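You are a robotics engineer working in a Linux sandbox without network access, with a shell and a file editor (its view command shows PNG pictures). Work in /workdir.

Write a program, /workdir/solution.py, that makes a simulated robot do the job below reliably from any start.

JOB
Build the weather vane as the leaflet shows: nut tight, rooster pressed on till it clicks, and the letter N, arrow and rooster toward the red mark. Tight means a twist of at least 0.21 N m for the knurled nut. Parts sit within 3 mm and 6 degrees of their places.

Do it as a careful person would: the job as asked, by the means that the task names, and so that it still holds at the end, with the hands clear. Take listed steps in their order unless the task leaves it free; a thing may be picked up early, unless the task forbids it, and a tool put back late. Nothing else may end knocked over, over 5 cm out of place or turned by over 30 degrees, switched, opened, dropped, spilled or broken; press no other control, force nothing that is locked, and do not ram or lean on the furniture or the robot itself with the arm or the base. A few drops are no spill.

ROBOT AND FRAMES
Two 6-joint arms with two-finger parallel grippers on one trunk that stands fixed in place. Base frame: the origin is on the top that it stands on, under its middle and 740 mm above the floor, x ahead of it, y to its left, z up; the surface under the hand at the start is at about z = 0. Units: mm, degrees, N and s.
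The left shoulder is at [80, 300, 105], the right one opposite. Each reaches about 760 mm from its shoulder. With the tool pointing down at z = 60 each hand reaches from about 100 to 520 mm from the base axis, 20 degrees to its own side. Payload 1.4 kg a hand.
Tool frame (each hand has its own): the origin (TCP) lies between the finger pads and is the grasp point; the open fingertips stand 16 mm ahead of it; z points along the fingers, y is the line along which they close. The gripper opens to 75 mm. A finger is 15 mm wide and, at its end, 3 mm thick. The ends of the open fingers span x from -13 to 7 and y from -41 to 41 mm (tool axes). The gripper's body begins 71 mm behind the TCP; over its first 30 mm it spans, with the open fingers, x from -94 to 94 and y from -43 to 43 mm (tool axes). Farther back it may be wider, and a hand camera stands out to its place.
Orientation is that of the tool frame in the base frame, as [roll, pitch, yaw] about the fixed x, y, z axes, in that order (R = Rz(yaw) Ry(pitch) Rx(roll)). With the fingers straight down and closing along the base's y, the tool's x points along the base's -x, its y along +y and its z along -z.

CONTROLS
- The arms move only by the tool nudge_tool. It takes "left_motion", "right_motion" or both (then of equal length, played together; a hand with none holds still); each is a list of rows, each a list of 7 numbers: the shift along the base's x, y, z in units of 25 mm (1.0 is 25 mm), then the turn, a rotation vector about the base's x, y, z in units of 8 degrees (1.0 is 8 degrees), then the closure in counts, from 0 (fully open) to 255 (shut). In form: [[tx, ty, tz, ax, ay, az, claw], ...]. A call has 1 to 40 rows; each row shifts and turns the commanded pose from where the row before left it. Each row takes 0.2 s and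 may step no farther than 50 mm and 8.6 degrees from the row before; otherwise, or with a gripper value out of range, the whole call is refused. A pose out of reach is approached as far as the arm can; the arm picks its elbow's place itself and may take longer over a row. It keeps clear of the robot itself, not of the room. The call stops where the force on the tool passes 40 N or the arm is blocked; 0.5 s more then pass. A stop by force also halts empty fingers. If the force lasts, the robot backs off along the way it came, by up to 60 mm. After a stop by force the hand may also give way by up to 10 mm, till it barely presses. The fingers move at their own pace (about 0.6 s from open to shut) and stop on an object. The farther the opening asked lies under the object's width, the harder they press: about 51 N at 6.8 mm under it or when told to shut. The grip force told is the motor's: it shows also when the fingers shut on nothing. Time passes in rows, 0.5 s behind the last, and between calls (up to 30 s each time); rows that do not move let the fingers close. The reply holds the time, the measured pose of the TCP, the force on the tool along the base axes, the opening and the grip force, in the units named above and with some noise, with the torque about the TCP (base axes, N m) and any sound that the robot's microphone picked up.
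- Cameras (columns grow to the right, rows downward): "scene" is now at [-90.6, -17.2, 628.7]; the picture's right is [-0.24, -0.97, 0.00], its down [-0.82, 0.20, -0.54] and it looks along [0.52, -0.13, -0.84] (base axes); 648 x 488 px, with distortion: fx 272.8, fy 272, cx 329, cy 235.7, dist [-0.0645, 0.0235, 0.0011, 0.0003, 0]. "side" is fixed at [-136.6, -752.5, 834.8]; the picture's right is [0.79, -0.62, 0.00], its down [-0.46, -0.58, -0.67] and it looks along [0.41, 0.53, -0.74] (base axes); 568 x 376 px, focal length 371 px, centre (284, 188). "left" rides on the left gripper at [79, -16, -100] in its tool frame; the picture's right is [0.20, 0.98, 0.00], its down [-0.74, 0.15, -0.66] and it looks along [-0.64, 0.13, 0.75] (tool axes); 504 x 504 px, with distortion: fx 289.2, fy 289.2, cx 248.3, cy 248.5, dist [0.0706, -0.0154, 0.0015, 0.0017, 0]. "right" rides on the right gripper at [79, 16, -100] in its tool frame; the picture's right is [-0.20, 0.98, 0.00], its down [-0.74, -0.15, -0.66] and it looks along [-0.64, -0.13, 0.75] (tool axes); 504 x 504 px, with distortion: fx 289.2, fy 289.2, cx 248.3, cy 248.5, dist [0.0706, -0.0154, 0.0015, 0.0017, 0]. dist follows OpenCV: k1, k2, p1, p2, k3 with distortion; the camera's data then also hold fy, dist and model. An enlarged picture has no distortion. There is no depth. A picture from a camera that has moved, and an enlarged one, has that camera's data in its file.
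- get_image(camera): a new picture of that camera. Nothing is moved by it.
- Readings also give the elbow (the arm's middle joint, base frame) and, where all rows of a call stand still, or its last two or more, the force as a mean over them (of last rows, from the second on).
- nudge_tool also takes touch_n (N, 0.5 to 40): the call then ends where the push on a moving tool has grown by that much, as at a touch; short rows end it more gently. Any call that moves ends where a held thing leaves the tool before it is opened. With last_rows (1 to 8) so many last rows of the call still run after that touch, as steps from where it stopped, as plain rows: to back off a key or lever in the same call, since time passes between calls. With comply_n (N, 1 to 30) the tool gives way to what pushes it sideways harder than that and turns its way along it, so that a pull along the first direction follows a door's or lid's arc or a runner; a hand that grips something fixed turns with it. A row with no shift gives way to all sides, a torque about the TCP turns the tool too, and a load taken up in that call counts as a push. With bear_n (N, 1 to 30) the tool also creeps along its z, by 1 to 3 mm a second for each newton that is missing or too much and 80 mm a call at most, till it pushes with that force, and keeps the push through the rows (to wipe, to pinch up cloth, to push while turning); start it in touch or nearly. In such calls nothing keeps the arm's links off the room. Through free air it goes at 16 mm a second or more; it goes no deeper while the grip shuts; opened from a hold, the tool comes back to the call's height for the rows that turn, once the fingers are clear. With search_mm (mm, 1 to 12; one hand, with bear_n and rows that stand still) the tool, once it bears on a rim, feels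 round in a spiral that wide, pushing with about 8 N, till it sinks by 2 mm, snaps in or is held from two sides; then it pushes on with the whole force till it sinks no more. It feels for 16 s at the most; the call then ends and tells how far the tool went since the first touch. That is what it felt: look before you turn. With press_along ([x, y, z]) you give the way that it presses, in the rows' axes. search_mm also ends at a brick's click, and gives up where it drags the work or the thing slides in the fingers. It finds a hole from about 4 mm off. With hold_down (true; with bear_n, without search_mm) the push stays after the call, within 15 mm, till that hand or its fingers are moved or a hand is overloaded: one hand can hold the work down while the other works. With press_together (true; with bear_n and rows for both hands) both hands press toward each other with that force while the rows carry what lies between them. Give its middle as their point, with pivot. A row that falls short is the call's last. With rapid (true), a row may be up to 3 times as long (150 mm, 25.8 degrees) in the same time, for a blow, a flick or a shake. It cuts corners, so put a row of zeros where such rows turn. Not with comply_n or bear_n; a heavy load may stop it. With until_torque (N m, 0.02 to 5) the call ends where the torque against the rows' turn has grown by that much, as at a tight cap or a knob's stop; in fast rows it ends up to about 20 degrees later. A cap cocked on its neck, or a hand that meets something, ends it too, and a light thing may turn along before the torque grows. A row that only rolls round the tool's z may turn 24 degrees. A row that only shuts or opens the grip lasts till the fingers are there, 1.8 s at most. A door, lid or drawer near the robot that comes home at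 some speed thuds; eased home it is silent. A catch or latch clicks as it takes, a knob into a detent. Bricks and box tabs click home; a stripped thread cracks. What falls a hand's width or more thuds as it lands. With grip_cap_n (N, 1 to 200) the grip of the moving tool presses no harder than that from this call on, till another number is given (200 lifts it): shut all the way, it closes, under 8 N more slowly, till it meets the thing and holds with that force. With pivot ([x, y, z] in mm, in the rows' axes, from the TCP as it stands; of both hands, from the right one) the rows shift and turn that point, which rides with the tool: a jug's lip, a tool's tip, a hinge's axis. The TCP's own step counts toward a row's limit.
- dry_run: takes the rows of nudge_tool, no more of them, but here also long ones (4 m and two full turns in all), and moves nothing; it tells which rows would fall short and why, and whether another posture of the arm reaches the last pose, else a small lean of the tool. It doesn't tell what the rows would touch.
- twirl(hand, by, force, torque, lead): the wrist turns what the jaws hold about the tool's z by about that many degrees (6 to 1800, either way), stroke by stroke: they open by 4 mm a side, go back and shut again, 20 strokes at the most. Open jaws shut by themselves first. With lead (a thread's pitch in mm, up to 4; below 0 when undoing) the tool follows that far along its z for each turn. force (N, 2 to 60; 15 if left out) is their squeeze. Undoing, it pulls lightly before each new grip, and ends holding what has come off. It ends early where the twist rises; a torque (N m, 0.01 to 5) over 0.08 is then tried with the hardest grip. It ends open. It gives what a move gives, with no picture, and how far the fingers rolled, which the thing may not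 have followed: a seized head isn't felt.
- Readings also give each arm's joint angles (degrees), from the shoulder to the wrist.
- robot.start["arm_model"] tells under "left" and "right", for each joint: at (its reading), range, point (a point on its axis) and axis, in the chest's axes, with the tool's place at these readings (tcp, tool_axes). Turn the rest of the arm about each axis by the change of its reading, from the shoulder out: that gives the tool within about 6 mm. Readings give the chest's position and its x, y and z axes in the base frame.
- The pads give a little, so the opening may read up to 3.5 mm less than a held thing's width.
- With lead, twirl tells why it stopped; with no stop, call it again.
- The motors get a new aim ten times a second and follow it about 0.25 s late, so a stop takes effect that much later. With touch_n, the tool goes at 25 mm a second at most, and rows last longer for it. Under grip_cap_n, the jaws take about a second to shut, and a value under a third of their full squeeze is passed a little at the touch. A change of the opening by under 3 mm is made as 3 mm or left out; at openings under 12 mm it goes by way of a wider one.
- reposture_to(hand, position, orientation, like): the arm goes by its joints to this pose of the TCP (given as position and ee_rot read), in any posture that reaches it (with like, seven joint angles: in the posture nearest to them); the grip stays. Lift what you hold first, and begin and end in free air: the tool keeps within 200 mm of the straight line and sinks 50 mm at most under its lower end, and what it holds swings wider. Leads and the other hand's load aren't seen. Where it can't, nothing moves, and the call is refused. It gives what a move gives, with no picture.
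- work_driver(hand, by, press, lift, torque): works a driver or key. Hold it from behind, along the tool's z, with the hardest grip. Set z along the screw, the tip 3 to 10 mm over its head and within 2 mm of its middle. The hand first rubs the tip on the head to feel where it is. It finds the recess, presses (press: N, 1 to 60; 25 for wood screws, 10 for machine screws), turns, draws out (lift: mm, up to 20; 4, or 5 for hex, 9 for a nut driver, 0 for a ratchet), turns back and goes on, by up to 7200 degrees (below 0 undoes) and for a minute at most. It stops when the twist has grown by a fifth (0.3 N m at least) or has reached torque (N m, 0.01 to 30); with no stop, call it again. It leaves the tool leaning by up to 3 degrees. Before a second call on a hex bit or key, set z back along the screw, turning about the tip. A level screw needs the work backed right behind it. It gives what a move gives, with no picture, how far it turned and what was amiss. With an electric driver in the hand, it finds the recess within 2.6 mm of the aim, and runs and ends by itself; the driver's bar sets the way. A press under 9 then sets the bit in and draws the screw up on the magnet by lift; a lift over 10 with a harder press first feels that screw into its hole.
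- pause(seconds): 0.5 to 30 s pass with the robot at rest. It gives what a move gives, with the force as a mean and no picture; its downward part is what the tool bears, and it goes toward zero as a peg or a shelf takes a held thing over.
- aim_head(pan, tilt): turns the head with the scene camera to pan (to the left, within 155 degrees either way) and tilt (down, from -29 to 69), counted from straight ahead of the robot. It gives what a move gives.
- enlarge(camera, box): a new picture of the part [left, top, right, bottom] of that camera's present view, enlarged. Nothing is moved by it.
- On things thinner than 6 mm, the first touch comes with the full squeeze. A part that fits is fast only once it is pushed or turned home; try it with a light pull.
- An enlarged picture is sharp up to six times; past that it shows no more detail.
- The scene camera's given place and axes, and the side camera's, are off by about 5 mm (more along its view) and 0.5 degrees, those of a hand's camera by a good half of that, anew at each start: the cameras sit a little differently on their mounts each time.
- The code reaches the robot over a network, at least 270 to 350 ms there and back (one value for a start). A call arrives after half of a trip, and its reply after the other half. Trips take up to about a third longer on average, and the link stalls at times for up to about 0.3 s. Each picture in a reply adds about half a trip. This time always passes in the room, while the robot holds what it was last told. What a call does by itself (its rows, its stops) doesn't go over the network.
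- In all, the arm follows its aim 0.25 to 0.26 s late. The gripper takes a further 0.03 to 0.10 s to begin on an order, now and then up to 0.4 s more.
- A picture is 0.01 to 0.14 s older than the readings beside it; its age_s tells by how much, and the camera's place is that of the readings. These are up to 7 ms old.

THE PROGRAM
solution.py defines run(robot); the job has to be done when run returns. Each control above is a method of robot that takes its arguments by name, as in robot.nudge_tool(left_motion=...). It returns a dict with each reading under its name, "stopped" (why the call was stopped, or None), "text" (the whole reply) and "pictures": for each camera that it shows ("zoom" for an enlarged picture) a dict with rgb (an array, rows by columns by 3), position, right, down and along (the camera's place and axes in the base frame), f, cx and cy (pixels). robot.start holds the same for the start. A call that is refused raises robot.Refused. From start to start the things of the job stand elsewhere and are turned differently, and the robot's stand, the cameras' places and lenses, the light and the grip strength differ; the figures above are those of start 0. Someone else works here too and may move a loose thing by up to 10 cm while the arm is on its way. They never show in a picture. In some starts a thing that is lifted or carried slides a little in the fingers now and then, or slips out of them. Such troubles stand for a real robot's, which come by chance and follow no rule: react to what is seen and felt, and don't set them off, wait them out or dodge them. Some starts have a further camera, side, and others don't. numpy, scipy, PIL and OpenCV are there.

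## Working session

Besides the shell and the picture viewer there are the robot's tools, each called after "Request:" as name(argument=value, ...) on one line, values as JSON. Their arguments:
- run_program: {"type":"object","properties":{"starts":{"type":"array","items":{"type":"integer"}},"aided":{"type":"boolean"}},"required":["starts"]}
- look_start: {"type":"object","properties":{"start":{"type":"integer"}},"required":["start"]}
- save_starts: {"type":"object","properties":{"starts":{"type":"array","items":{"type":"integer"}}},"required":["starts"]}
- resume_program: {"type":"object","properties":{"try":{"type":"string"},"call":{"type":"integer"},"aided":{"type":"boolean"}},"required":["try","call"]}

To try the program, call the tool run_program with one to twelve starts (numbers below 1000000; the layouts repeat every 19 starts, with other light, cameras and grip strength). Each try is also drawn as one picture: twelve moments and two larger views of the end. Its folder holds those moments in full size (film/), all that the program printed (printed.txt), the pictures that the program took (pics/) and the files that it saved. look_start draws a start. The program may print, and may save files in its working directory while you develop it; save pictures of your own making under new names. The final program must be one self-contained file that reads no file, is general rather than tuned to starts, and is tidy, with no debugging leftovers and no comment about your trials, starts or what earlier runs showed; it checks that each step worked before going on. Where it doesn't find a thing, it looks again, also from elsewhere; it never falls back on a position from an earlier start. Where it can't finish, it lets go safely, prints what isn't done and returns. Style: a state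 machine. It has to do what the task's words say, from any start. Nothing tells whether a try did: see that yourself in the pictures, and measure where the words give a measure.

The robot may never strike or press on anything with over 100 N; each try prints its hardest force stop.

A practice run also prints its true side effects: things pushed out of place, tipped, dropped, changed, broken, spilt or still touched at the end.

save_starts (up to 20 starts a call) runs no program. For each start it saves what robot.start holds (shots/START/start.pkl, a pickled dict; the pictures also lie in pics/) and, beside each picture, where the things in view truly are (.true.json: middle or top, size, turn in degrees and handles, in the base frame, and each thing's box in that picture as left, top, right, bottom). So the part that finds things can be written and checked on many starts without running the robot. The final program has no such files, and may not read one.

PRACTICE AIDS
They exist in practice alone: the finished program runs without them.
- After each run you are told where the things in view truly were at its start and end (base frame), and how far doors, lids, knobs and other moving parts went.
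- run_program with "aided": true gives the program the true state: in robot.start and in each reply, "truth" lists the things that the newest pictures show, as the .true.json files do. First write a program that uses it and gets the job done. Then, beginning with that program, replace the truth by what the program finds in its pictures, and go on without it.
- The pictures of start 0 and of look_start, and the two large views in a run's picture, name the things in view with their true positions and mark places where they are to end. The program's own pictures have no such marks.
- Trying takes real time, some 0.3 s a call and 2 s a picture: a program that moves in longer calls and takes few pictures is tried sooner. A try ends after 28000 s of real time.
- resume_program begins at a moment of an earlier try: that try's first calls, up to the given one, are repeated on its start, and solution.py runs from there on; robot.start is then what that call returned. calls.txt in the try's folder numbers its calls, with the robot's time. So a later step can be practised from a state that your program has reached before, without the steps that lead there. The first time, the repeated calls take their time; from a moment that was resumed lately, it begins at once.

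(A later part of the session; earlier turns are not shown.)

```bash
cd /workdir && cat src/s55_grips.py
```

```text
# ---------------------------------------------------------------- the leaflet's steps and how each part can be held

ANY_TURN = range(0, 360, 15)
QUARTERS = (0, 90, 180, 270)
MAST_TIP = 176
SIDEWAYS = (82, 90, 104, 118, 132, -48, -62, -76, -90, -104)  # tilts for parts that lie on their side
STANDOFF = shift(z=-50)
HOVER = 12  # how far over its berth a part is brought
DETOUR, HAND_OVER = 2, 3  # the costs of setting a part down on its way, and of passing it from hand to hand


class Hold:
    """A grip on a part: the tool's pose in the part's frame, the part's width there, and how unwelcome the grip is.

    Only a firm hold will do for putting the part in its final place.
    """

    def __init__(self, name, tool, width, spare, cost, firm):
        self.name, self.tool, self.width, self.cost, self.firm = name, tool, width, cost, firm
        self.opening = min(width + spare, 75)

    def tightness(self):
        """The cost of how near the open hand comes to the part itself; it is infinite where they would touch."""
        points = as_balls(carry(inverse(self.tool), SHAPES[self.name].hull(4)), 0)
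        hand, body = (gaps(balls, points).min() for balls in (hand_balls("right", self.opening), BODY_BALLS))
        return max(1 - body / 22, 0) ** 2 if hand > 1.5 and body > 7 else np.inf

    @functools.lru_cache(None)
    def shortfall(self, height):
        """How far above its seat, at this height on the mast, the hand has to stop before its palm meets the tip."""
        balls = place_balls(self.tool[:3, 3] + height * UP, self.tool[:3, :3], BODY_BALLS)
        rises = np.arange(0, 200, 2)
        apart = SHAPES["mast"].solids[-1].distance(balls[:, :3] + rises[:, None, None] * UP) - balls[:, 3]
        return rises[np.argmax(apart.min(1) > 4)]


def holds(name, centres, yaws, tilts, aheads, width, spare=24, best=35, cost=0.0, firm=True, slant=0):
    """A family of holds; the first centre, the first depth and the best tilt are the most welcome."""
    return [Hold(name, pose(ry(slant), centre) @ tool_pose((0, 0, 0), yaw, tilt) @ shift(z=-ahead), width, spare,
                 cost + 0.1 * k + 0.15 * n + abs(abs(tilt) - best) / 80, firm)
            for k, centre in enumerate(centres) for yaw in yaws for tilt in tilts for n, ahead in enumerate(aheads)]


def heights(*zs, x=0.0):
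    return [(x, 0, z) for z in zs]


def lying_flat(centre, width, thickness, cost=1.5, slant=0):
    """Families of holds by the very fingertips, which stay just clear of the table on which a flat part lies."""
    return [([centre], (90, 270), [tilt], [15 + (1.4 - thickness / 2 + 6 * np.cos(tilt * DEG)) / np.sin(abs(tilt) * DEG)],
             width, 16, 90, cost, True, slant) for tilt in (60, 70, *SIDEWAYS)]


def resting(shape, rot):
    """A shape's pose when it lies on the table like this, with its middle over the origin."""
    points = shape.hull(2) @ rot.T
    return pose(rot, -np.r_[(points.min(0) + points.max(0))[:2] / 2, points[:, 2].min()])


class Part:
    """A step of the leaflet: the part goes to its seat on the host, which it first meets at the entry height above it.

    It looks the same at the given turns, and after a fall it lies tipped by one of the given angles. In its slot on the
    holder it has so much play that the fingers may meet it at one of the skews, and turn it as they shut.
    """

    def __init__(self, name, host, seat, entry, same, tipped, *families, skews=()):
        self.name, self.host, self.seat, self.entry, self.same, self.skews = name, host, seat, entry, same, skews
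        self.holds = [hold for family in families for hold in holds(name, *family)]
        self.rests = [resting(SHAPES[name], rx(angle)) for angle in tipped]
        self.size = max(norm(carry(rest, SHAPES[name].hull())[:, :2]).max() for rest in self.rests)
        self.colour = int(SHAPES[name].sharp[0, 12])
        ends = [np.eye(4)] + [pose(rx(180), SHAPES[name].hull()[:, 2].max() * UP)] * SHAPES[name].round
        self.symmetries = np.array([end @ spin(turn) for end in ends for turn in same])


def on_mast(name, height, same, tipped, *families):
    return Part(name, "mast", shift(z=height), MAST_TIP - height, same, tipped, *families)


def on_cross(name, bearing, turn, edges, same=(0,)):
    """A letter is held by its faces or by its edges, which lie at these two places along it."""
    return Part(name, "cross", spin(bearing) @ shift(85.2, 0, 18) @ spin(turn - bearing), 13, same, (90, -90),
                (heights(22, 16), (0, 180), range(-20, 72, 4), (4, 9), 6, 24, 30),
                (heights(17, x=np.mean(edges)), (90, 270), range(-20, 72, 4), (6, 10), np.ptp(edges), 15, 33, 0.3),
                *lying_flat((0, 0, 5), 29.8, 6.6))


TILTS = [*range(-30, 76, 4), *SIDEWAYS]
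PARTS = {part.name: part for part in (
    Part("mast", "base", shift(z=55.5), 32, QUARTERS, [93.7],
         (heights(60, 45, 75, 90, 105), [0], range(24, 92, 4), (0, 10), 12, 28, 62), (heights(50), [0], SIDEWAYS[2:], [10], 12)),
    on_mast("sleeve", 5, ANY_TURN, (0, 90), (heights(16), [0], TILTS, [5], 28)),
    on_mast("large ball", 30, ANY_TURN, (0, 35, 55, 72, 90), (heights(25), [0], TILTS, [3], 56)),
    on_mast("cross", 80, QUARTERS, (0, 180), (heights(18), [0], TILTS, [11], 24.8),
            ([(45, 0, 4), (64, 0, 4)], (0, 180), (0, 20, 40, 140, 160, 180, 200), [11], 7.7, 24, 20, 1, False)),
    on_cross("S", 180, 0, (-14.9, 15)), on_cross("N", 0, 0, (-15, 15)),
    on_cross("W", 90, 90, (-20.2, 20.2), (0, 180)), on_cross("E", 270, 90, (-13.2, 14.8)),
    on_mast("small ball", 104, ANY_TURN, (0, 48, 70, 90), (heights(16), [0], TILTS, [5], 40)),
    on_mast("nut", 142, ANY_TURN, (0, 90), (heights(9), [0], TILTS, [12], 30.7, 24, 30)),
    on_mast("arrow", 150, (0,), (0, 90, -90), (heights(39), (90, 270), TILTS, [9], 21.8, 24, 40),
            (heights(22), (0, 180), TILTS, [6], 21.7, 24, 30, 0.3),
            ([(55, 0, 24), (-48, 0, 24)], (0, 180), range(-30, 50, 10), [6], 7.6, 24, 20, 1, False)),
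    Part("rooster", "arrow", shift(z=46), 12, (0,), (90, -90),
         (heights(40, 33, 47, 27), (0, 180), range(22, 80, 2), (4, 9, 14), 8, 24, 50),
         ([(23, 0, 70), (-27, 0, 72)], (0, 180), range(-20, 70, 10), [8], 8, 24, 30, 1, False),
         *lying_flat((22.1, 0, 64), 19.5, 7.9, 5, 12), skews=(-8, -4, 4, 8)))}


# ---------------------------------------------------------------- choosing arm, hold and way

class Berth:
    """Where a part can be put: a seat on a host (None is the table), met at the entry height, with its turns' costs.

    A part that is not to stand upright there has a rest. At a berth that is aloft, the other hand takes it over.
    """

    def __init__(self, host, seat, entry, turns, final=False, rest=np.eye(4), aloft=False):
        self.host, self.seat, self.entry, self.turns = host, seat, entry, turns
        self.final, self.rest, self.aloft = final, rest, aloft

    def pose(self):
        return self.host.pose() @ self.seat if self.host else self.seat

    def place(self, turn=0):
        """The pose of a part that has been put here."""
        return self.pose() @ spin(turn) @ self.rest

    def threaded(self):
        return self.host is not None and self.host.name == "mast"

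    def mouth(self):
        """The height over the seat at which the host ends."""
        return self.entry if self.threaded() else 0

    def shortfall(self, hold):
        return hold.shortfall(self.seat[2, 3]) if self.threaded() else 0

    def deep_enough(self, hold):
        """The height over the seat from which a part that is let go finds the rest of its way."""
        return self.shortfall(hold) + 8 if self.threaded() else 0.5 * self.entry

    def receive(self, thing, turn):
        """The thing has been put here; a turn that makes no difference to it is left out."""
        seat = self.seat if self.host and turn in PARTS[thing.name].same else self.seat @ spin(turn)
        thing.put(self.host, seat @ self.rest, (0.5, 0.5, 0.7, 1.2, 1.2, 2.5) if self.host else ON_TABLE, self.entry)


class End:
    """One end of a carry for one arm: for each hold, the ways (lists of tool poses) by which that end can be served."""

    def __init__(self, arm, space, holds, turns, ways, costs, spare=None, least=3.5):
        self.space, self.holds, self.turns, self.spare, self.least, self.known = space, holds, list(turns), spare, least, {}
        self.joints, room = backward(arm.hand, ways), arm.room(ways).min(-1)
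        twisted = np.square(self.joints[..., 4:] / 100).sum(-1).max(-1)
        self.costs = np.where(room > least, costs + 2 * np.maximum(1 - room / 18, 0) ** 2 + 0.5 * twisted, np.inf)
        self.bounds = self.costs.min(1)

    def best(self, k):
        """The least cost for a hold, now with clearance, and the turn that has it."""
        if k not in self.known:
            hold, best = self.holds[k], (np.inf, None)
            for n in np.argsort(self.costs[k]):
                if self.costs[k, n] < best[0] - 0.05 and self.costs[k, n] + hold.tightness < best[0] - 0.05:
                    gap = hold.opening if self.spare is None else min(hold.width + self.spare, 75)
                    clear = self.space.clearance(self.joints[k, n], gap, 4).min()
                    cost = self.costs[k, n] + hold.tightness + 2 * max(1 - clear / 20, 0) ** 2
                    if clear > self.least and cost < best[0]:
                        best = cost, self.turns[n]
            self.known[k] = best
        return self.known[k]

    def varied(self):
        """The best holds as (cost, hold, turn), without those that are much like a better one."""
        kept = []
        for cost, k in sorted((self.best(k)[0] + hold.cost, k) for k, hold in enumerate(self.holds)):
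            if cost < np.inf and all(norm(difference(self.holds[k].tool, other.tool)) > 14 for _, other, _ in kept):
                kept.append((cost, self.holds[k], self.best(k)[1]))
        return kept


def approach(grips):
    return [grips @ STANDOFF, grips @ shift(z=-22), grips]


def pick_end(arm, space, part, where, entry, costs):
    """The turns of this end are sides: a frame in which the part looks the same, and a skew."""
    sides = list(itertools.product(part.symmetries, (0, *part.skews) if entry > 0 else [0]))
    frames = np.array([where @ symmetry @ spin(skew) for symmetry, skew in sides])
    grips = frames @ np.array([hold.tool for hold in part.holds])[:, None]
    ways = np.stack([*approach(grips), shift(z=entry + 10) @ grips], 2)
    return End(arm, space, part.holds, sides, ways, np.add(costs, [abs(skew) / 6 for _, skew in sides]))


def place_end(arm, space, holds, berth, least=3.5):
    goals = about(berth.pose(), berth.turns, berth.rest @ np.array([hold.tool for hold in holds])[:, None])
    shortfalls = np.array([[berth.shortfall(hold)] for hold in holds])
    low, high = goals.copy(), shift(z=berth.entry + 10) @ goals
    low[..., 2, 3] += shortfalls
    ways = np.stack([high, (low + high) / 2, low, low @ shift(z=-35)], 2)
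    unfit = np.array([[np.inf if berth.final and not hold.firm else 0] for hold in holds])
    return End(arm, space, holds, berth.turns, ways, shortfalls / 25 + unfit + list(berth.turns.values()), 12, least)


class Leg:
    """One carry: which arm takes the part, with which hold, from which side, to which berth and at which turn there."""

    def __init__(self, cost=np.inf, arm=None, hold=None, side=None, berth=None, turn=0):
        self.cost, self.arm, self.hold, self.side, self.berth, self.turn = cost, arm, hold, side, berth, turn


def price(leg):
    return leg.cost


def best_leg(picks, places, berth, limit=np.inf):
    """The cheapest carry between two ends, each given for both arms; its cost is infinite if none is under the limit."""
    best = Leg()
    options = [(pick.bounds[k] + places[arm].bounds[k] + hold.cost, arm.hand, k, arm, hold)
               for arm, pick in picks.items() for k, hold in enumerate(pick.holds)]
    for bound, _, k, arm, hold in sorted(options):
        if bound >= min(best.cost, limit):
            break
        first, side = picks[arm].best(k)
        if first + places[arm].bounds[k] + hold.cost < min(best.cost, limit):
            second, turn = places[arm].best(k)
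            if first + second + hold.cost < min(best.cost, limit):
                best = Leg(first + second + hold.cost, arm, hold, side, berth, turn)
    return best


def table_places(rig, thing, rest):
    """Clear places for a part with this rest on the table, the best first."""
    solids, points = rig.solids(thing) + STAND, carry(rest, thing.shape.hull(15))
    same = PARTS[thing.name].same if lean(rest) < 1 else (0,)
    found = []
    for spot, turn in itertools.product(grid(range(220, 580, 50), range(-500, 501, 50), 0), range(0, 360 // len(same), 30)):
        seat = pose(rz(turn), spot)
        if (clear := min(solid.distance(carry(seat, points)).min() for solid in solids)) > 25:
            cost = norm(spot - rig.things["base"].pose()[:3, 3] / 2 - (150, 0, 0)) / 8 - min(clear, 70)
            found.append((cost, Berth(None, seat, 0, dict.fromkeys(same, 0), rest=rest)))
    return [berth for _, berth in sorted(found, key=lambda entry: entry[0])[:80]]


def resting_places(rig, part, fallen=False):
    """Berths at which a part can be set down, to be taken up in another way; one that has fallen may also be laid down."""
    thing, holder = rig.things[part.name], rig.things["holder"]
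    if part.name in LETTER_OUTLINES:
        yield from (Berth(holder, SLOTS["mast"] @ spin(turn), 13, {0: 0}) for turn in ANY_TURN)
    elif part.name in SLOTS:
        yield from (Berth(holder, SLOTS[part.name], part.entry, {turn: 0}) for turn in (0, 180))
    else:
        yield from table_places(rig, thing, np.eye(4))
    for rest in part.rests if fallen else ():
        if abs(lean(rest) - 90) < 5:
            yield from table_places(rig, thing, rest)


@functools.lru_cache
def meeting_poses(hand):
    """Poses at which a hand may hold a part out to the other hand."""
    options = grid((190, 260, 330, 400), (-110, -40, 30), (150, 220, 290), (20, 50, 80, 110), (15, 40, 65), (0, -45, 45, -90, 90))
    return np.array([tool_pose((x, y * SIDE[hand], z), yaw * SIDE[hand], tilt) @ spin(roll) for x, y, z, yaw, tilt, roll in options])


def meeting(giver, taker, given, taken, solids):
    """The cost and the part's pose of the best place where the two hands can hold it like this at the same time."""
    tools = meeting_poses(giver.hand)
    places = tools @ inverse(given.tool)
    grips = np.stack(approach(places @ taken.tool), 1)
    room = np.minimum(giver.room(tools), taker.room(grips).min(1))
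    costs = np.where(room > 8, 2 * np.maximum(1 - room / 35, 0) ** 2 + 0.3 * (1 - places[:, 2, 2]), np.inf)
    load = as_balls(carry(inverse(given.tool), SHAPES[given.name].hull(10)), 3)
    space = Space(giver.hand, given.opening, solids, load=load, floor=LOW_THINGS)
    for k in np.argsort(costs)[:min(np.isfinite(costs).sum(), 120)]:
        joints = backward(giver.hand, np.array(approach(tools[k])))
        if space.clearance(joints).min() > 25:
            other = Space(taker.hand, taken.opening, solids, joints[2:], other_gap=given.width)
            if other.clearance(backward(taker.hand, grips[k])).min() > 9:
                return costs[k], places[k]
    return np.inf, None


def hands_apart(given, taken):
    """The distance between two hands that hold the same part, the second one with its fingers open."""
    first, second = (place_balls(hold.tool[:3, 3], hold.tool[:3, :3], hand_balls("right", gap))
                     for hold, gap in ((given, given.width), (taken, taken.opening)))
    return gaps(first, second).min()


def best_hand_over(rig, picks, places, solids, limit):
    """The cheapest carry to a place in the air from which the other hand brings the part to the second end."""
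    best = Leg()
    for giver, pick in picks.items():
        taker = rig.other(giver)
        pairs = [(first + second + HAND_OVER, given, side, taken) for (first, given, side), (second, taken, _)
                 in itertools.product(pick.varied(), places[taker].varied()) if hands_apart(given, taken) > 13]
        for cost, given, side, taken in sorted(pairs, key=lambda pair: pair[0])[:40]:
            more, where = meeting(giver, taker, given, taken, solids) if cost + 0.5 < limit else (np.inf, None)
            if cost + more < limit:
                berth = Berth(None, shift(*where[:3, 3] - HOVER * UP), 0, {0: 0}, rest=pose(where[:3, :3]), aloft=True)
                best, limit = Leg(cost + more, giver, given, side, berth), cost + more
    return best


class Way:
    """Plans how a part gets from where it is to a berth; holds like those of the shunned legs are avoided."""

    def __init__(self, rig, part, shunned):
        self.rig, self.part, self.shunned, thing = rig, part, shunned, rig.things[part.name]
        self.fallen = isinstance(thing.parent, Arm) or lean(thing.pose()) > 20
        if isinstance(giver := thing.parent, Arm):
            taker = rig.other(giver)
            beside = Space(taker.hand, 75, self.solids(), [giver.true_joints()], other_gap=giver.gap)
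            self.source = self.picks(thing.pose(), -10, {taker: beside})
        else:
            self.source = self.picks(thing.pose(), thing.entry, self.spaces())

    def solids(self):
        return self.rig.solids(self.rig.things[self.part.name])

    def spaces(self):
        return {arm: Space(arm.hand, 75, self.solids()) for arm in self.rig.arms.values()}

    def picks(self, where, entry, spaces):
        def dislike(arm, hold):
            return 2 * sum(leg.arm is arm and norm(difference(leg.hold.tool, hold.tool)) < 14 for leg in self.shunned)

        return {arm: pick_end(arm, space, self.part, where, entry, [[dislike(arm, hold)] for hold in self.part.holds])
                for arm, space in spaces.items()}

    def places(self, berth):
        return {arm: place_end(arm, space, self.part.holds, berth) for arm, space in self.spaces().items()}

    def first_leg(self, goal, limit=np.inf):
        """A carry straight to the goal or, where that is much easier, to a rest or the other hand; it costs the whole way."""
        target = self.places(goal)
        best, least = best_leg(self.source, target, goal, limit), min(end.bounds.min() for end in target.values())
        if least == np.inf:
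            return best
        for berth in resting_places(self.rig, self.part, self.fallen):
            if (spare := min(best.cost - 0.1, limit) - DETOUR) < least + 0.5:
                break
            if (first := best_leg(self.source, self.places(berth), berth, spare - least)).arm:
                onward = self.picks(berth.place(), berth.entry, self.spaces())
                first.cost += DETOUR + best_leg(onward, target, goal, spare - first.cost).cost
                best = min(best, first, key=price)
        if min(best.cost, limit) > least + HAND_OVER + 1.5:
            best = min(best, best_hand_over(self.rig, self.source, target, self.solids(), min(best.cost, limit)), key=price)
        return best

    def next_leg(self, goal):
        """The first leg to the goal; failing that, a part that has fallen is stood up somewhere."""
        places = itertools.islice(resting_places(self.rig, self.part), 8 if self.fallen else 0)
        for berth in itertools.chain([goal], places):
            if (leg := self.first_leg(berth)).arm:
                return leg
        return None


def plan_placing(rig, leg, berths):
    """The leg once more, for the hold as it has turned out, to the first of the berths that is in reach."""
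    arm, hold = leg.arm, copy.copy(leg.hold)
    hold.tool = inverse(arm.load.relative())
    space = Space(arm.hand, 75, rig.solids(arm.load))
    for berth in berths:
        cost, turn = place_end(arm, space, [hold], berth, -1).best(0)
        if turn is not None:
            return Leg(cost, arm, hold, None, berth, turn)
    raise Trouble(f"the {arm.load.name} cannot be put anywhere")
```

```bash
cd /workdir && cat src/s59_hunt.py src/s60_skills.py
```

```text
# ---------------------------------------------------------------- finding a part that has fallen or been moved

LYING = np.array([3, 3, 4, 5, 5, 4])
NOTHING = np.zeros((0, 3, 3))


def blots(rig, camera, part, near, tried):
    """Places within reach where a picture shows the part's colour and nothing is known to be; near and new ones first."""
    view, eye = rig.picture(camera), camera.pose()
    free = cv2.erode(uncovered(view, eye, rig.faces()), np.ones((5, 5), np.uint8))
    spots = grid(range(-100, 700, 4), range(-900, 900, 4), 6)
    shown = read(view, eye, (colour_maps(view, eye, free) > 0) * free, spots, part.colour).astype(np.float32)
    shown *= shoulder_distance(spots) < REACH
    for solid in STAND + rig.things["leaflet"].solids() + rig.things["can"].solids():
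        shown *= solid.distance(spots) > 5
    density = cv2.GaussianBlur(shown.reshape(200, -1), (0, 0), part.size / 10).ravel()
    worth = np.where(density > 0.02, np.minimum(density * 4, 0.5) + density / 4 - norm((spots - near)[:, :2]) / 1500, -np.inf)
    for spot in tried:
        worth[norm(spots - spot) < part.size + 10] -= 0.3
    for _ in range(3):
        spot = spots[worth.argmax()]
        if worth.max() > -0.4:
            close = norm(spots - spot) < part.size + 15
            worth[close] = -np.inf
            yield np.average(spots[close], 0, shown[close] + 1e-6)


def ground(rig, spot):
    """The height at which something that has fallen on this spot comes to lie."""
    return max(height * (rig.things[name].solids()[0].distance(spot * (1, 1, 0) + UP) < 0)
               for name, height in (("base", 17), ("holder", 14)))


def lay(rig, camera, part, spot):
    """How well, and at which pose, the part best fits an enlarged picture if it lies somehow near this spot."""
    shape, reach = SHAPES[part.name], 0.3 * part.size + 30
    spot = np.r_[spot[:2], ground(rig, spot)]
    view = rig.picture(camera, spot + circle(part.size + reach, 10), 0)
    eye, trials, best = inverse(camera.pose()), [], (0, None)
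    for rest in part.rests:
        for turn in np.arange(0, 1 if shape.round and lean(rest) < 1 else 360, max(2, 240 / part.size)):
            guess, middle = eye @ pose(rz(turn), spot) @ rest, carry(eye, spot)
            edges = Edges(view, shape, guess, NOTHING, 150)
            pixels, score = best_shift(view, edges, min(reach * edges.scale, 200))
            ray = view.ray(view.project(middle) + pixels)
            trials.append((score, shift(*ray * (middle @ eye[:3, 2]) / (ray @ eye[:3, 2]) - middle) @ guess))
    root = np.kron(np.eye(2), eye[:3, :3]) * LYING
    faces = carry(eye, rig.faces())
    for _, guess in sorted(trials, key=lambda trial: -trial[0])[:10]:
        match = Match(view, shape, guess, root @ root.T, faces)
        worth = match.found * min(match.count / 60, 1) * min(match.unhidden / 0.6, 1)
        best = max(best, (worth, camera.pose() @ match.pose), key=lambda entry: entry[0])
    return best


def make_sure(rig, part, where):
    """Looks closely from several sides at what seems to be the part; if it is, its pose is known afterwards."""
    thing, seen = rig.things[part.name], 0
    points = carry(where, thing.shape.hull())
    thing.suspect(where, 1)
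    for camera in close_views(rig, points, (0, 0, 200 + part.size)):
        found, where = lay(rig, camera, part, points.mean(0))
        if found < 0.55:
            thing.forget()
            return False
    thing.put(None, where, LYING * (1, 1, 2, 1.5, 1.5, 1))
    for camera in close_views(rig, thing.points(), *[(yaw, 25, 170 + part.size) for yaw in (0, -55, 55)]):
        seen += bool(look(rig, camera, {thing: NUDGED}, margin=20))
    if seen < 2:
        thing.forget()
        return False
    lies_flat(rig, part)
    rig.fence.admit(thing.pose()[:3, 3])
    return True


def lies_flat(rig, part):
    """A part that seems to lie on the table in one of its natural ways is taken to do so exactly."""
    thing = rig.things[part.name]
    where = thing.pose()
    if thing.points()[:, 2].min() < 3.5:
        ups = np.array([(rest @ symmetry)[2, :3] for rest in part.rests for symmetry in part.symmetries])
        up = where[:3, :3] @ ups[np.argmax(ups @ where[2, :3])]
        if up[2] > np.cos(7 * DEG) and not (thing.shape.sphere and abs(where[2, 2]) < 0.9):
            middle = thing.points().mean(0)
            where = shift(*middle) @ pose(from_rotvec(np.cross(up, UP) / DEG)) @ shift(*-middle) @ where
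        where = shift(z=-carry(where, thing.shape.hull(2))[:, 2].min()) @ where
        rig.belief.learn(thing.pose, where, np.diag([0, 0, 4, 1, 1, 0]))


def hunt(rig, part, near, first):
    """Finds a part that was lost near a place, with the first cameras and then from ever more places."""
    thing, tried = rig.things[part.name], []
    thing.forget()
    for count, camera in enumerate(itertools.chain(first, all_views(rig, [thing]))):
        for spot in [*blots(rig, camera, part, near, tried), *[near] * (count < 8)]:
            tried.append(spot)
            found, where = lay(rig, camera, part, spot)
            if found <= 0.5:
                thing.suspect(where, found)
            elif make_sure(rig, part, where):
                return
    raise Trouble(f"the {part.name} is nowhere to be seen")


# ---------------------------------------------------------------- picking and placing

SLID = np.array([2.5, 0.5, 2.5, 1.5, 4, 1.5])  # how far a thing may slide between the fingers, in the tool's axes
NUDGED = np.array([4, 4, 0.5, 1, 1, 4])
ASKEW = np.array([1, 1, 4, 3, 3, 5])
SWUNG = np.array([0, 0, 0, 0, 0, 12])
LOOSE = {"arrow": SWUNG, "holder": NUDGED}
WEIGHTS = {"mast": 2.3}  # N


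def borne(rig, host):
    return [thing for thing in rig.things.values() if thing.parent is host]


def around(rig, host, thing, doubt):
    """The doubts with which to look at a thing and, before it, at its host, at what bears that and at what else that bears."""
    others = host.bearers()[-2:] + borne(rig, host) if isinstance(host, Thing) else []
    return {**{other: LOOSE.get(other.name) for other in others if other is not thing}, thing: doubt}


def reach_for(rig, thing, leg):
    """Brings the open fingers round a part, looking on the way, since it may have been moved."""
    arm, camera, (symmetry, skew) = leg.arm, rig.cameras[leg.arm.hand], leg.side
    tool, opening = spin(skew) @ leg.hold.tool, leg.hold.opening + 1.5 * abs(skew)
    thing.pass_to(thing.parent, symmetry)
    planned, in_hand = thing.pose(), isinstance(thing.parent, Arm)
    doubt = SLID if in_hand else NUDGED + TIPPY.get(thing.name, 0)

    def look_again():
        if thing not in look(rig, camera, around(rig, thing.parent, thing, doubt), thing.points(), 20):
            thing.lost = not in_hand
            raise Trouble(f"the {thing.name} is not where it was")
        if norm(thing.pose()[:3, 3] - planned[:3, 3]) > 15:
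            raise Trouble(f"the {thing.name} has moved")

    rig.travel(arm, planned @ tool @ STANDOFF, opening, stop_short=True)
    if not rig.in_view(camera, thing):
        for _ in views_of(rig, arm, thing.points(), (0, 25, 220)):
            look_again()
        rig.travel(arm, thing.pose() @ tool @ STANDOFF, opening)
    for stages in ((50, 24), (0,)):
        if rig.in_view(camera, thing):
            look_again()
        rig.glide(arm, *[thing.pose() @ tool @ shift(z=-back) for back in stages], mm=12)
    rig.settle(arm, thing.pose() @ tool, 1.4)


def take(rig, thing, leg):
    """Shuts the fingers, which centre and square the part, and lifts it free or has the other hand let go of it."""
    arm, hold = leg.arm, leg.hold
    rig.grip(arm, 0, grip_cap_n=200)
    if abs(arm.gap - hold.width + 1.2) > 3.3:
        rig.grip(arm, hold.opening)
        raise Trouble(f"the fingers missed the {thing.name}")
    parent, anchor = thing.parent, thing.relative()
    if isinstance(parent, Thing):
        rig.unsettle(parent)
    thing.pass_to(arm, spin(leg.side[1]))
    arm.load, arm.grasp = thing, arm.gap
    squared = 0 if thing.shape.sphere else 1
    rig.belief.loosen(thing.name, (0.7, 3, 0.7, 1 + 2 * squared, 1.5, 1 + 2 * squared), thing.anchor[:3, :3].T)
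    rig.belief.learn(lambda: thing.relative() @ hold.tool, np.eye(4), np.diag([0, 2, 0, 2 * squared, 0, 2 * squared]))
    if isinstance(parent, Arm):
        withdraw(rig, parent, 16, 50)
    elif not draw_up(rig, arm, thing.entry + 16, WEIGHTS.get(thing.name, 0.5)):
        arm.load = None
        thing.put(parent, anchor, ON_TABLE / 4, thing.entry)
        rig.grip(arm, hold.opening)
        raise Trouble(f"the {thing.name} is stuck")


def withdraw(rig, arm, spare=13, back=35):
    """Opens the fingers a little and takes them straight back."""
    arm.load = None
    rig.grip(arm, arm.gap + spare)
    rig.glide(arm, arm.pose() @ shift(z=-back), mm=10)


def draw_up(rig, arm, height, weight):
    """Lifts the held part straight up; the joints' aims lead for its weight, since a sagging wrist wedges it in its slot."""
    start, point = arm.read, arm.load.relative()[:3, 3]
    joints = backward(arm.hand, np.array([shift(z=rise) @ start for rise in np.r_[0, np.arange(0, height, 3), height]]))
    for pull in (weight, weight + 2.5):
        way = [forward(arm.hand, q - give(arm.hand, q, point) * pull) for q in joints]
        rig.play(arm, way[:2] + eased(way[1:], 8, 3))
        if norm(arm.read[:3, 3] - start[:3, 3] - height * UP) < 7.5 + 2 * (pull - weight):
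            return True
        rig.play(arm, eased([way[-1], way[0], start], 8, 3))
    return False


def look_at_load(rig, arm):
    """Finds how the part lies in the fingers, where it may have slid."""
    return any(look(rig, rig.cameras[arm.hand], {arm.load: SLID * wide}, margin=12 * wide) for wide in (1, 3))


def goal_of(leg, rise, aside=(0, 0)):
    """The tool's pose when the held part is this far above its seat."""
    return leg.berth.pose() @ spin(leg.turn) @ shift(*aside, rise) @ leg.berth.rest @ inverse(leg.arm.load.relative())


def offset(leg):
    """Where the held part is, counted from its seat."""
    return carry(inverse(leg.berth.pose() @ spin(leg.turn)), leg.arm.load.pose()[:3, 3]) - leg.berth.rest[:3, 3]


def watch(rig, leg):
    """Sends the other hand to where its camera sees the berth across this hand's line of sight; returns the cameras."""
    arm, berth = leg.arm, leg.berth
    points = carry(berth.pose(), circle(12, berth.mouth()) + np.arange(-2, 6)[:, None] * UP * 3)
    along = bearing_of(points.mean(0) - rig.cameras[arm.hand].pose()[:3, 3])
    options = grid(range(-180, 180, 15), (20, 32, 44, 55, 65), (170, 220, 280, 350, 430))
    costs = 2.5 * np.cos((options[:, 0] - along) * DEG) ** 2 + np.abs(options[:, 1] - 48) / 40 + options[:, 2] / 200
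    low = goal_of(leg, berth.shortfall(leg.hold))
    camera = go_to_see(rig, rig.other(arm), points, options, costs, backward(arm.hand, np.array([low, low @ STANDOFF])))
    return [camera or head_on(rig, points.mean(0)), rig.cameras[arm.hand]]


def head_on(rig, point):
    rig.note(rig.robot.aim_head(pan=float(bearing_of(point - rig.cameras["scene"].pose()[:3, 3])), tilt=45))
    return rig.cameras["scene"]


def inspect(rig, leg, cameras):
    """Looks at the held part together with what it goes on; the mast, where it is hidden, shows by what sits on it."""
    thing, host = leg.arm.load, leg.berth.host
    points = carry(thing.pose(), np.vstack([circle(15, -35), circle(15, 40)]))
    seen, marks = set(), {host, *borne(rig, host)} if leg.berth.threaded() else {host}
    for wide in (1, 3):
        for camera in cameras if wide == 1 else cameras + [head_on(rig, points.mean(0))]:
            seen.update(look(rig, camera, around(rig, host, thing, SLID * wide), points, 20 * wide))
        if thing in seen and seen & marks:
            return
    raise Trouble(f"the {host.name if thing in seen else thing.name} is not to be seen")


def near_side(leg):
    """An offset toward the wrist: the chamfer on that side steers the soft arm, whereas the one beyond would lock it."""
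    wrist = links(leg.arm.hand, leg.arm.true_joints())[2][0]
    return 2.0 * unit(carry(inverse(leg.berth.pose() @ spin(leg.turn)), wrist) - leg.berth.entry * UP)[:2]


def line_up(rig, leg, cameras, rise, aside):
    """Brings the held part down to this height over its seat, step by step, until it is seen to be in line."""
    arm = leg.arm
    for _ in range(6):
        inspect(rig, leg, cameras)
        at, off = offset(leg), difference(goal_of(leg, rise, aside), arm.pose())
        if norm(at[:2] - aside) < 1.2 and abs(at[2] - rise) < 2.5 and norm(off[3:]) < 1.5:
            break
        rig.settle(arm, goal_of(leg, rise + 3 * (norm(at[:2] - aside) > 3), aside), tries=3)


def lower(rig, leg, aside=np.zeros(2)):
    """Takes the part down as far as the hand can go, or until it touches; the offset ends once it is in."""
    rises = np.linspace(offset(leg)[2], leg.berth.shortfall(leg.hold) - 2, 9)[1:]
    shares = np.clip((rises - leg.berth.entry + 12) / 6, 0, 1)
    rig.push(leg.arm, *[goal_of(leg, rise, aside * share) for rise, share in zip(rises, shares)], mm=5, touch_n=15)
    if leg.berth.host:
        rig.unsettle(leg.berth.host)


def lift_clear(rig, arm, berth, above=HOVER):
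    """Lifts the held part straight up if it is in or on the berth."""
    at = arm.load.pose()[:3, 3] - berth.place()[:3, 3]
    if norm(at[:2]) < 25 and at[2] < berth.entry + above - 2:
        rig.glide(arm, *[shift(z=rise) @ arm.pose() for rise in np.linspace(0, berth.entry + above - at[2], 5)], mm=8)


def let_go(rig, leg):
    rig.relax(leg.arm)
    leg.berth.receive(leg.arm.load, leg.turn)
    withdraw(rig, leg.arm)


def confirm(rig, thing, cameras):
    """Whether a part is seen where it has been put: by these cameras, or else from other places."""
    def others():
        yield head_on(rig, thing.pose()[:3, 3])
        for arm in rig.arms.values():
            park(rig, rig.other(arm))
            yield from views_of(rig, arm, thing.points(), (-40, 35, 200), (40, 35, 200))

    doubt = ASKEW + LOOSE.get(thing.name, 0) if thing.parent else NUDGED + TIPPY.get(thing.name, 0)
    doubts = around(rig, thing.parent, thing, doubt)
    return any(thing in look(rig, camera, doubts, thing.points(), 20, 0.6) for camera in itertools.chain(cameras, others()))
```

```bash
cd /workdir && cat src/s65_turn.py src/s70_job.py
```

```text
# ---------------------------------------------------------------- tightening the nut

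NUT_SEAT, NUT_PITCH = 135.7, 1.25
NUT_HOLDS = holds("nut", heights(9), [0], range(14, 54, 4), [12], 30.7, 14, 30)
TIGHT = 0.38  # N m beyond the arm's friction


def plan_strokes(rig):
    """The arm, the hold and the ends of the longest arc through which a hand can turn the nut."""
    mast, turns = rig.things["mast"], np.arange(0, 360, 5)
    solids = rig.solids(mast, rig.things["nut"], rig.things["small ball"])
    best, most = None, 0
    for arm, hold in itertools.product(rig.arms.values(), NUT_HOLDS):
        low, high = (about(mast.pose() @ shift(z=z), turns, hold.tool) for z in (NUT_SEAT, NUT_SEAT + 8))
        clear = Space(arm.hand, round(hold.opening), solids).clearance(backward(arm.hand, low))
        good = (np.minimum(arm.room(low), arm.room(high)) > 5) & (clear > 8)
        length = -5
        for k in range(2 * len(turns)):
            length = length + 5 if good[k % len(turns)] else -5
            if length >= 40 and (worth := min(length, 130) - 40 * hold.cost) > most:
                spare = max(length - 110, 0) / 2
                best, most = (arm, hold, 5 * k - spare, 5 * k - length + spare), worth
    if best is None:
        raise Trouble("no hand can turn the nut")
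    return best


class Wrench:
    """A hand that turns the nut clockwise, stroke by stroke, from the first angle to the last."""

    def __init__(self, rig):
        self.rig, self.nut, self.mast = rig, rig.things["nut"], rig.things["mast"]
        self.arm, self.hold, self.first, self.last = plan_strokes(rig)
        self.friction = [0.05]

    def height(self):
        return self.nut.relative()[2, 3]

    def arc(self, *angles):
        return about(self.mast.pose() @ shift(z=self.height()), np.linspace(angles[0], angles[-1], 16), self.hold.tool)

    def angle(self):
        middle = (self.first + self.last) / 2
        return middle + wrap(heading(inverse(self.mast.pose()) @ self.arm.pose() @ inverse(self.hold.tool)) - middle)

    def look(self):
        self.rig.unsettle(self.mast)
        self.nut.put(self.mast, shift(z=self.height()), (0.4, 0.4, 1.5, 1, 1, 1), MAST_TIP - NUT_SEAT)
        doubts = {self.mast: None, self.rig.things["small ball"]: None, self.nut: ASKEW}
        return self.nut in look(self.rig, self.rig.cameras[self.arm.hand], doubts, self.nut.points(), 30)

    def come(self):
        middle = (self.first + self.last) / 2
        park(self.rig, self.rig.other(self.arm))
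        self.rig.travel(self.arm, self.arc(middle)[0] @ shift(z=-35), self.hold.opening)
        if not self.look():
            self.nut.lost = True
            raise Trouble("the nut is not to be seen on the mast")
        self.rig.glide(self.arm, self.arc(middle)[0], mm=10)

    def open_at(self, angle):
        self.rig.grip(self.arm, self.hold.opening)
        self.rig.glide(self.arm, *self.arc(self.angle(), angle), mm=30, degrees=8)

    def shut(self, force):
        self.rig.grip(self.arm, 0, grip_cap_n=force)
        if abs(self.arm.gap - self.hold.width + 1) > 4:
            self.rig.grip(self.arm, self.hold.opening)
            raise Trouble("the fingers missed the nut")

    def stroke(self, sink):
        """One light stroke that bears down a little; tells whether the nut resisted."""
        self.shut(30)
        poses = [shift(z=-sink * min(k / 5, 1)) @ where for k, where in enumerate(self.arc(self.first, self.last))]
        stopped = self.rig.push(self.arm, *poses, degrees=7, until_torque=0.15)["stopped"]
        self.nut.anchor = shift(z=NUT_PITCH * (self.angle() - self.first) / 360) @ self.nut.anchor
        if not stopped:
            self.friction.append(self.arm.torque[2])
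        return bool(stopped)

    def pull(self):
        """Turns on in small steps with the hardest grip; returns the greatest twist that the nut took."""
        self.rig.settle(self.arm, self.arc(self.first)[0], 1)
        self.shut(200)
        friction, most = max(np.median(self.friction), 0), 0
        for angle in np.arange(self.first - 3, self.last, -3):
            self.rig.play(self.arm, [self.arm.reading_for(self.arc(angle)[0])] * 3)
            most = max(most, self.arm.torque[2] - friction)
            if most > TIGHT or self.arm.torque[2] - friction < most - 0.12:
                break
        self.rig.relax(self.arm)
        return most

    def leave(self):
        self.open_at((self.first + self.last) / 2)
        self.rig.glide(self.arm, self.arm.pose() @ shift(z=-35), mm=10)


def tighten(rig):
    wrench, pulls = Wrench(rig), []
    wrench.come()
    resisted, turned = False, 0
    while turned < 12 * 360:
        wrench.open_at(wrench.first)
        if resisted or turned % 500 < wrench.first - wrench.last:
            wrench.look()
        if resisted and wrench.height() < NUT_SEAT + 1.8:
            pulls.append(wrench.pull())
            if pulls[-1] > TIGHT or len(pulls) > 2 and max(pulls) > 0.27:
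                return wrench.leave()
        else:
            resisted = wrench.stroke(2.5 if wrench.height() > PARTS["nut"].seat[2, 3] - 1 else 0.8)
        turned += wrench.first - wrench.last
    wrench.leave()
    raise Trouble("the nut does not come tight")


# ---------------------------------------------------------------- pressing the rooster on and turning the arrow

def press(rig, arm):
    """Presses the held part straight down, ever harder, until it clicks; the joints' aims lead so that it stays upright."""
    start, force = backward(arm.hand, arm.aim), 0
    lead = give(arm.hand, start, arm.load.relative()[:3, 3])
    while not rig.clicked and force < 30 and joint_room(arm.hand, start + lead * force) > -3:
        rig.play(arm, [forward(arm.hand, start + lead * (force + more)) for more in (0.75, 1.5, 1.5, 1.5)])
        force += 1.5


@functools.lru_cache
def prods(way):
    """Tool poses, in the arrow's frame, at which the shut fingertips touch one of its fins to turn it this way (1 or -1)."""
    solids = SHAPES["arrow"].solids + [solid.at(PARTS["rooster"].seat) for solid in SHAPES["rooster"].solids]
    balls, found = hand_balls("right", 0), []
    for x, slant, tilt in grid((-88, 102), range(-90, 91, 30), (25, 35, 45, 57, 70)):
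        tool = tool_pose((x, 0, 21), 90 * way * np.sign(x) + slant, tilt) @ shift(z=-14)
        tools = about(np.eye(4), -way * np.arange(0, 12, 0.2), tool)
        centres = place_balls(tools[:, :3, 3], tools[:, :3, :3], balls)[..., :3]
        apart = np.min([solid.distance(centres) for solid in solids], 0) - balls[:, 3]
        touch = np.argmax(apart.min(1) > 0)
        if touch and apart[touch, balls[:, 2] < -40].min() > 6:
            found.append(tools[touch])
    return np.array(found)


def plan_swing(rig, angle):
    """The arm and the tool poses of the push that turns the arrow farthest toward this angle."""
    arrow, way = rig.things["arrow"], np.sign(angle)
    turning = [thing for thing in rig.things.values() if arrow in thing.bearers()]
    angles = np.r_[-12 * way, -6 * way, np.linspace(0, angle, int(abs(angle) / 6) + 2)]
    where, still = arrow.pose(), rig.solids(*turning)
    rooms = [still + [solid.at(where @ spin(turn) @ inverse(where)) for thing in turning for solid in thing.solids()]
             for turn in angles[2:]]
    poses = about(where, angles, prods(way)[:, None])
    best, most = (None, None), 0
    for arm in rig.arms.values():
        slack = np.minimum.accumulate(arm.room(poses), 1)[:, 2:]
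        bounds = np.where(slack > 4, np.abs(angles[2:]) + np.minimum(slack, 20), 0)
        for k in np.argsort(-bounds.max(1)):
            if bounds[k].max() <= most:
                break
            joints, clear = backward(arm.hand, poses[k]), np.inf
            for n in np.flatnonzero(bounds[k]):
                clear = min(clear, Space(arm.hand, 0, still).clearance(joints[n + 2])[0],
                            3 * Space(arm.hand, 0, rooms[n]).clearance(joints[n])[0])
                if clear < 12:
                    break
                if n and (worth := bounds[k, n] - max(30 - clear, 0)) > most:
                    best, most = (arm, poses[k, :n + 3]), worth
    return best


def arrow_heading(rig):
    return heading(inverse(rig.things["base"].pose()) @ rig.things["arrow"].pose())


def swing(rig, wanted, slack):
    """Turns the arrow on its pin until its heading on the base is the wanted one."""
    arrow = rig.things["arrow"]
    for _ in range(10):
        off = wrap(wanted - arrow_heading(rig))
        if abs(off) < slack:
            return
        arm, poses = plan_swing(rig, off)
        if arm is None:
            arm, poses = plan_swing(rig, off - 360 * np.sign(off))
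        if arm is None:
            raise Trouble("no hand reaches the arrow")
        park(rig, rig.other(arm))
        tools = inverse(arrow.pose()) @ poses
        rig.travel(arm, poses[0], 0)
        look(rig, rig.cameras[arm.hand], around(rig, arrow.parent, arrow, SWUNG), arrow.points())
        before = arrow.pose()
        rig.settle(arm, before @ tools[1], 1)
        rig.push(arm, *before @ tools[2:], mm=6, degrees=3.5)
        turned = heading(inverse(before) @ arm.pose() @ inverse(tools[2]))
        arrow.put(arrow.parent, arrow.relative() @ spin(turned), (0.5, 0.5, 0.3, 1, 1, 4), arrow.entry)
        rig.unsettle(arrow.parent)
        rig.glide(arm, about(arrow.pose(), [-10 * np.sign(turned)], inverse(arrow.pose()) @ arm.pose())[0], mm=10)
        if not confirm(rig, arrow, [rig.cameras[arm.hand]]):
            raise Trouble("the arrow is not to be seen on the mast")
    raise Trouble("the arrow does not stay at its heading")


# ---------------------------------------------------------------- the job

DITHER = np.array([(0, 0), (0, 0), (1.5, 0), (-1.5, 0), (0, 1.5), (0, -1.5)])
MOST_TRIES = 14  # for one step of the leaflet; then the part is put away


class Job:
    """The state machine: each state does one step, checks it, and returns the next state."""

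    def __init__(self, robot):
        self.rig, self.todo = Rig(robot), list(PARTS.values())
        self.home = self.survey  # where to go on after a setback
        self.tries, self.shunned, self.hitches = 0, [], 0
        self.leg = self.origin = self.cameras = self.spot = None
        for name, slot in SLOTS.items():
            self.rig.things[name].put(self.rig.things["holder"], slot, IN_SLOT, PARTS[name].entry)

    def run(self, state):
        while state:
            try:
                state = state()
            except (Trouble, self.rig.robot.Refused) as trouble:
                print(f"{state.__name__}: {trouble}")
                self.tries += 1
                state = None if state in (self.give_up, self.finish) else self.recover

    @property
    def part(self):
        return self.todo[0]

    @property
    def thing(self):
        return self.rig.things[self.part.name]

    def goal(self):
        """The part's place; the arrow may go on at any heading."""
        part = self.part
        turns = {turn: abs(wrap(turn)) / 180 for turn in ANY_TURN} if part.name == "arrow" else dict.fromkeys(part.same, 0)
        return Berth(self.rig.things[part.host], part.seat, part.entry, turns, True)

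    def way(self):
        return Way(self.rig, self.part, self.shunned)

    def seated(self):
        if self.thing.parent is not self.rig.things[self.part.host]:
            return False
        if self.part.name == "rooster":
            return self.rig.clicked
        off = inverse(self.part.seat) @ self.thing.relative()
        return norm(off[:2, 3]) < 3 and lean(off) < 6 and off[2, 3] < (6 if self.part.name == "nut" else 3)

    def wake(self):
        for arm in self.rig.arms.values():
            yaw = bearing_of(arm.read[:3, 3] - SHOULDER[arm.hand])
            raised = tool_pose((*arm.read[:2, 3] - 20 * rz(yaw)[:2, 0], 270), yaw, 35)
            self.rig.glide(arm, shift(z=20) @ arm.pose(), raised)
        return self.survey

    def survey(self):
        search(self.rig, [self.rig.things[name] for name in PATTERNS])
        calibrate(self.rig)
        self.home = self.choose
        return self.choose

    def choose(self):
        """Decides what the part at hand needs next."""
        if self.tries > MOST_TRIES:
            return self.give_up
        if not self.thing.known():
            return self.find
        if self.seated():
            return {"nut": self.tighten, "rooster": self.point}.get(self.part.name, self.next_step)
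        self.tries += 1
        if self.part.name == "rooster" and not isinstance(self.thing.parent, Arm):
            return self.offer_arrow
        return self.pick

    def find(self):
        """Looks for a lost part in the berths near where it was lost, and then all over the table."""
        rig, thing, holder = self.rig, self.thing, self.rig.things["holder"]
        leg = self.leg or Leg()
        cameras = [rig.cameras[leg.arm.hand]] if leg.arm else []
        berths = [(berth, turn) for berth, turn in ((leg.berth, leg.turn), (self.origin, 0))
                  if berth and berth.host and norm((berth.pose()[:3, 3] - self.spot)[:2]) < 30]
        if thing.parent is holder:
            holder.lost, holder.hint = True, 1
            search(rig, [holder], cameras)
        for berth, turn in berths:
            berth.receive(thing, turn)
            if confirm(rig, thing, []):
                return self.choose
        hunt(rig, self.part, self.spot, cameras)
        return self.choose

    def offer_arrow(self):
        """Turns the arrow to where the rooster can best be brought to it."""
        arrow, least, best = self.rig.things["arrow"], np.inf, 0
        anchor, way = arrow.anchor, self.way()
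        for turn in sorted(range(-180, 180, 15), key=abs):
            arrow.anchor, effort = anchor @ spin(turn), (turn != 0) * 0.5 + abs(turn) / 200
            if (cost := way.first_leg(self.goal(), least - effort).cost + effort) < least:
                least, best = cost, turn
        arrow.anchor = anchor
        swing(self.rig, arrow_heading(self.rig) + best, 3.5)
        return self.pick

    def pick(self):
        rig, thing = self.rig, self.thing
        self.spot, in_hand = thing.pose()[:3, 3], isinstance(thing.parent, Arm)
        self.origin = None if in_hand else Berth(thing.parent, thing.relative(), thing.entry, {0: 0})
        if not (leg := self.way().next_leg(self.goal())):
            thing.lost = not in_hand
            raise Trouble(f"no hand can bring the {thing.name} to its place")
        self.leg = leg
        if not in_hand:
            park(rig, rig.other(leg.arm))
        reach_for(rig, thing, self.leg)
        take(rig, thing, self.leg)
        self.hitches = 0
        return self.carry

    def carry(self):
        """Takes the part over its berth or, where this hold does not serve for that, over a resting place."""
        rig, arm = self.rig, self.leg.arm
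        wanted = [self.leg.berth] if self.hitches < 2 and self.tries <= MOST_TRIES else []
        look_at_load(rig, arm)
        self.leg = plan_placing(rig, self.leg, itertools.chain(wanted, resting_places(rig, self.part, True)))
        park(rig, rig.other(arm))
        rig.travel(arm, goal_of(self.leg, self.leg.berth.entry + HOVER))
        if self.leg.berth.aloft:
            return self.choose
        self.cameras = watch(rig, self.leg) if self.leg.berth.host else [rig.cameras[arm.hand]]
        return self.insert if self.leg.berth.host else self.set_down

    def set_down(self):
        look_at_load(self.rig, self.leg.arm)
        self.rig.settle(self.leg.arm, goal_of(self.leg, 6))
        lower(self.rig, self.leg)
        return self.release

    def insert(self):
        """Lines the part up and lowers it until it is seen to have gone in."""
        rig, leg, berth = self.rig, self.leg, self.leg.berth
        rig.clicked = False
        for aside in near_side(leg) + DITHER:
            line_up(rig, leg, self.cameras, berth.entry + 4, aside)
            lower(rig, leg, aside)
            inspect(rig, leg, self.cameras)
            if rig.clicked or norm(offset(leg)[:2]) < 3.5 and offset(leg)[2] < berth.deep_enough(leg.hold):
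                return self.click if berth.final and self.part.name == "rooster" else self.release
            rig.relax(leg.arm)
            lift_clear(rig, leg.arm, berth, 7)
        raise Trouble(f"the {self.part.name} does not go in")

    def click(self):
        press(self.rig, self.leg.arm)
        if not self.rig.clicked:
            raise Trouble("the rooster did not click")
        return self.release

    def release(self):
        self.spot = self.thing.pose()[:3, 3]
        let_go(self.rig, self.leg)
        return self.check

    def check(self):
        if not confirm(self.rig, self.thing, self.cameras):
            self.thing.forget()
            raise Trouble(f"the {self.thing.name} is not where it was put")
        return self.choose

    def tighten(self):
        tighten(self.rig)
        return self.next_step

    def point(self):
        """Turns the arrow to the red mark, and makes sure that it stays there when the hands have left."""
        self.thing.put(self.thing.parent, self.part.seat, np.full(6, 0.4), self.part.entry)
        swing(self.rig, 0, 1.8)
        self.finish()
        if not confirm(self.rig, self.rig.things["arrow"], []) or abs(arrow_heading(self.rig)) > 3.2:
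            raise Trouble("the arrow does not point to the red mark")
        return self.next_step

    def next_step(self):
        self.todo.pop(0)
        self.tries, self.shunned, self.leg = 0, [], None
        return self.choose if self.todo else self.finish

    def finish(self):
        for arm in self.rig.arms.values():
            park(self.rig, arm)

    def recover(self):
        """Gets the arms out of any push, and goes on with what they still hold."""
        if self.tries > MOST_TRIES + 4:
            return self.give_up
        for arm in self.rig.arms.values():
            if arm.load and not arm.holding():
                self.spot = arm.load.pose()[:3, 3]
                arm.load.forget()
                arm.load = None
            self.rig.relax(arm)
        if not self.leg:
            return self.home
        self.shunned.append(self.leg)
        self.hitches += 1
        if not self.leg.arm.load:
            return self.home
        if self.rig.clicked and self.part.name == "rooster":
            return self.release
        for berth in filter(None, (self.origin, self.leg.berth)):
            lift_clear(self.rig, self.leg.arm, berth)
        return self.carry

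    def give_up(self):
        """Says what remains to be done; a part that could not be put away is lowered until it touches, and let go."""
        print("Not done:", ", ".join(part.name for part in self.todo))
        for arm in self.rig.arms.values():
            if arm.load:
                self.rig.glide(arm, shift(z=-arm.load.points()[:, 2].min()) @ arm.pose(), mm=5, touch_n=10)
                self.rig.relax(arm)
                withdraw(self.rig, arm)
        return self.finish


def run(robot):
    job = Job(robot)
    job.run(job.wake)
```

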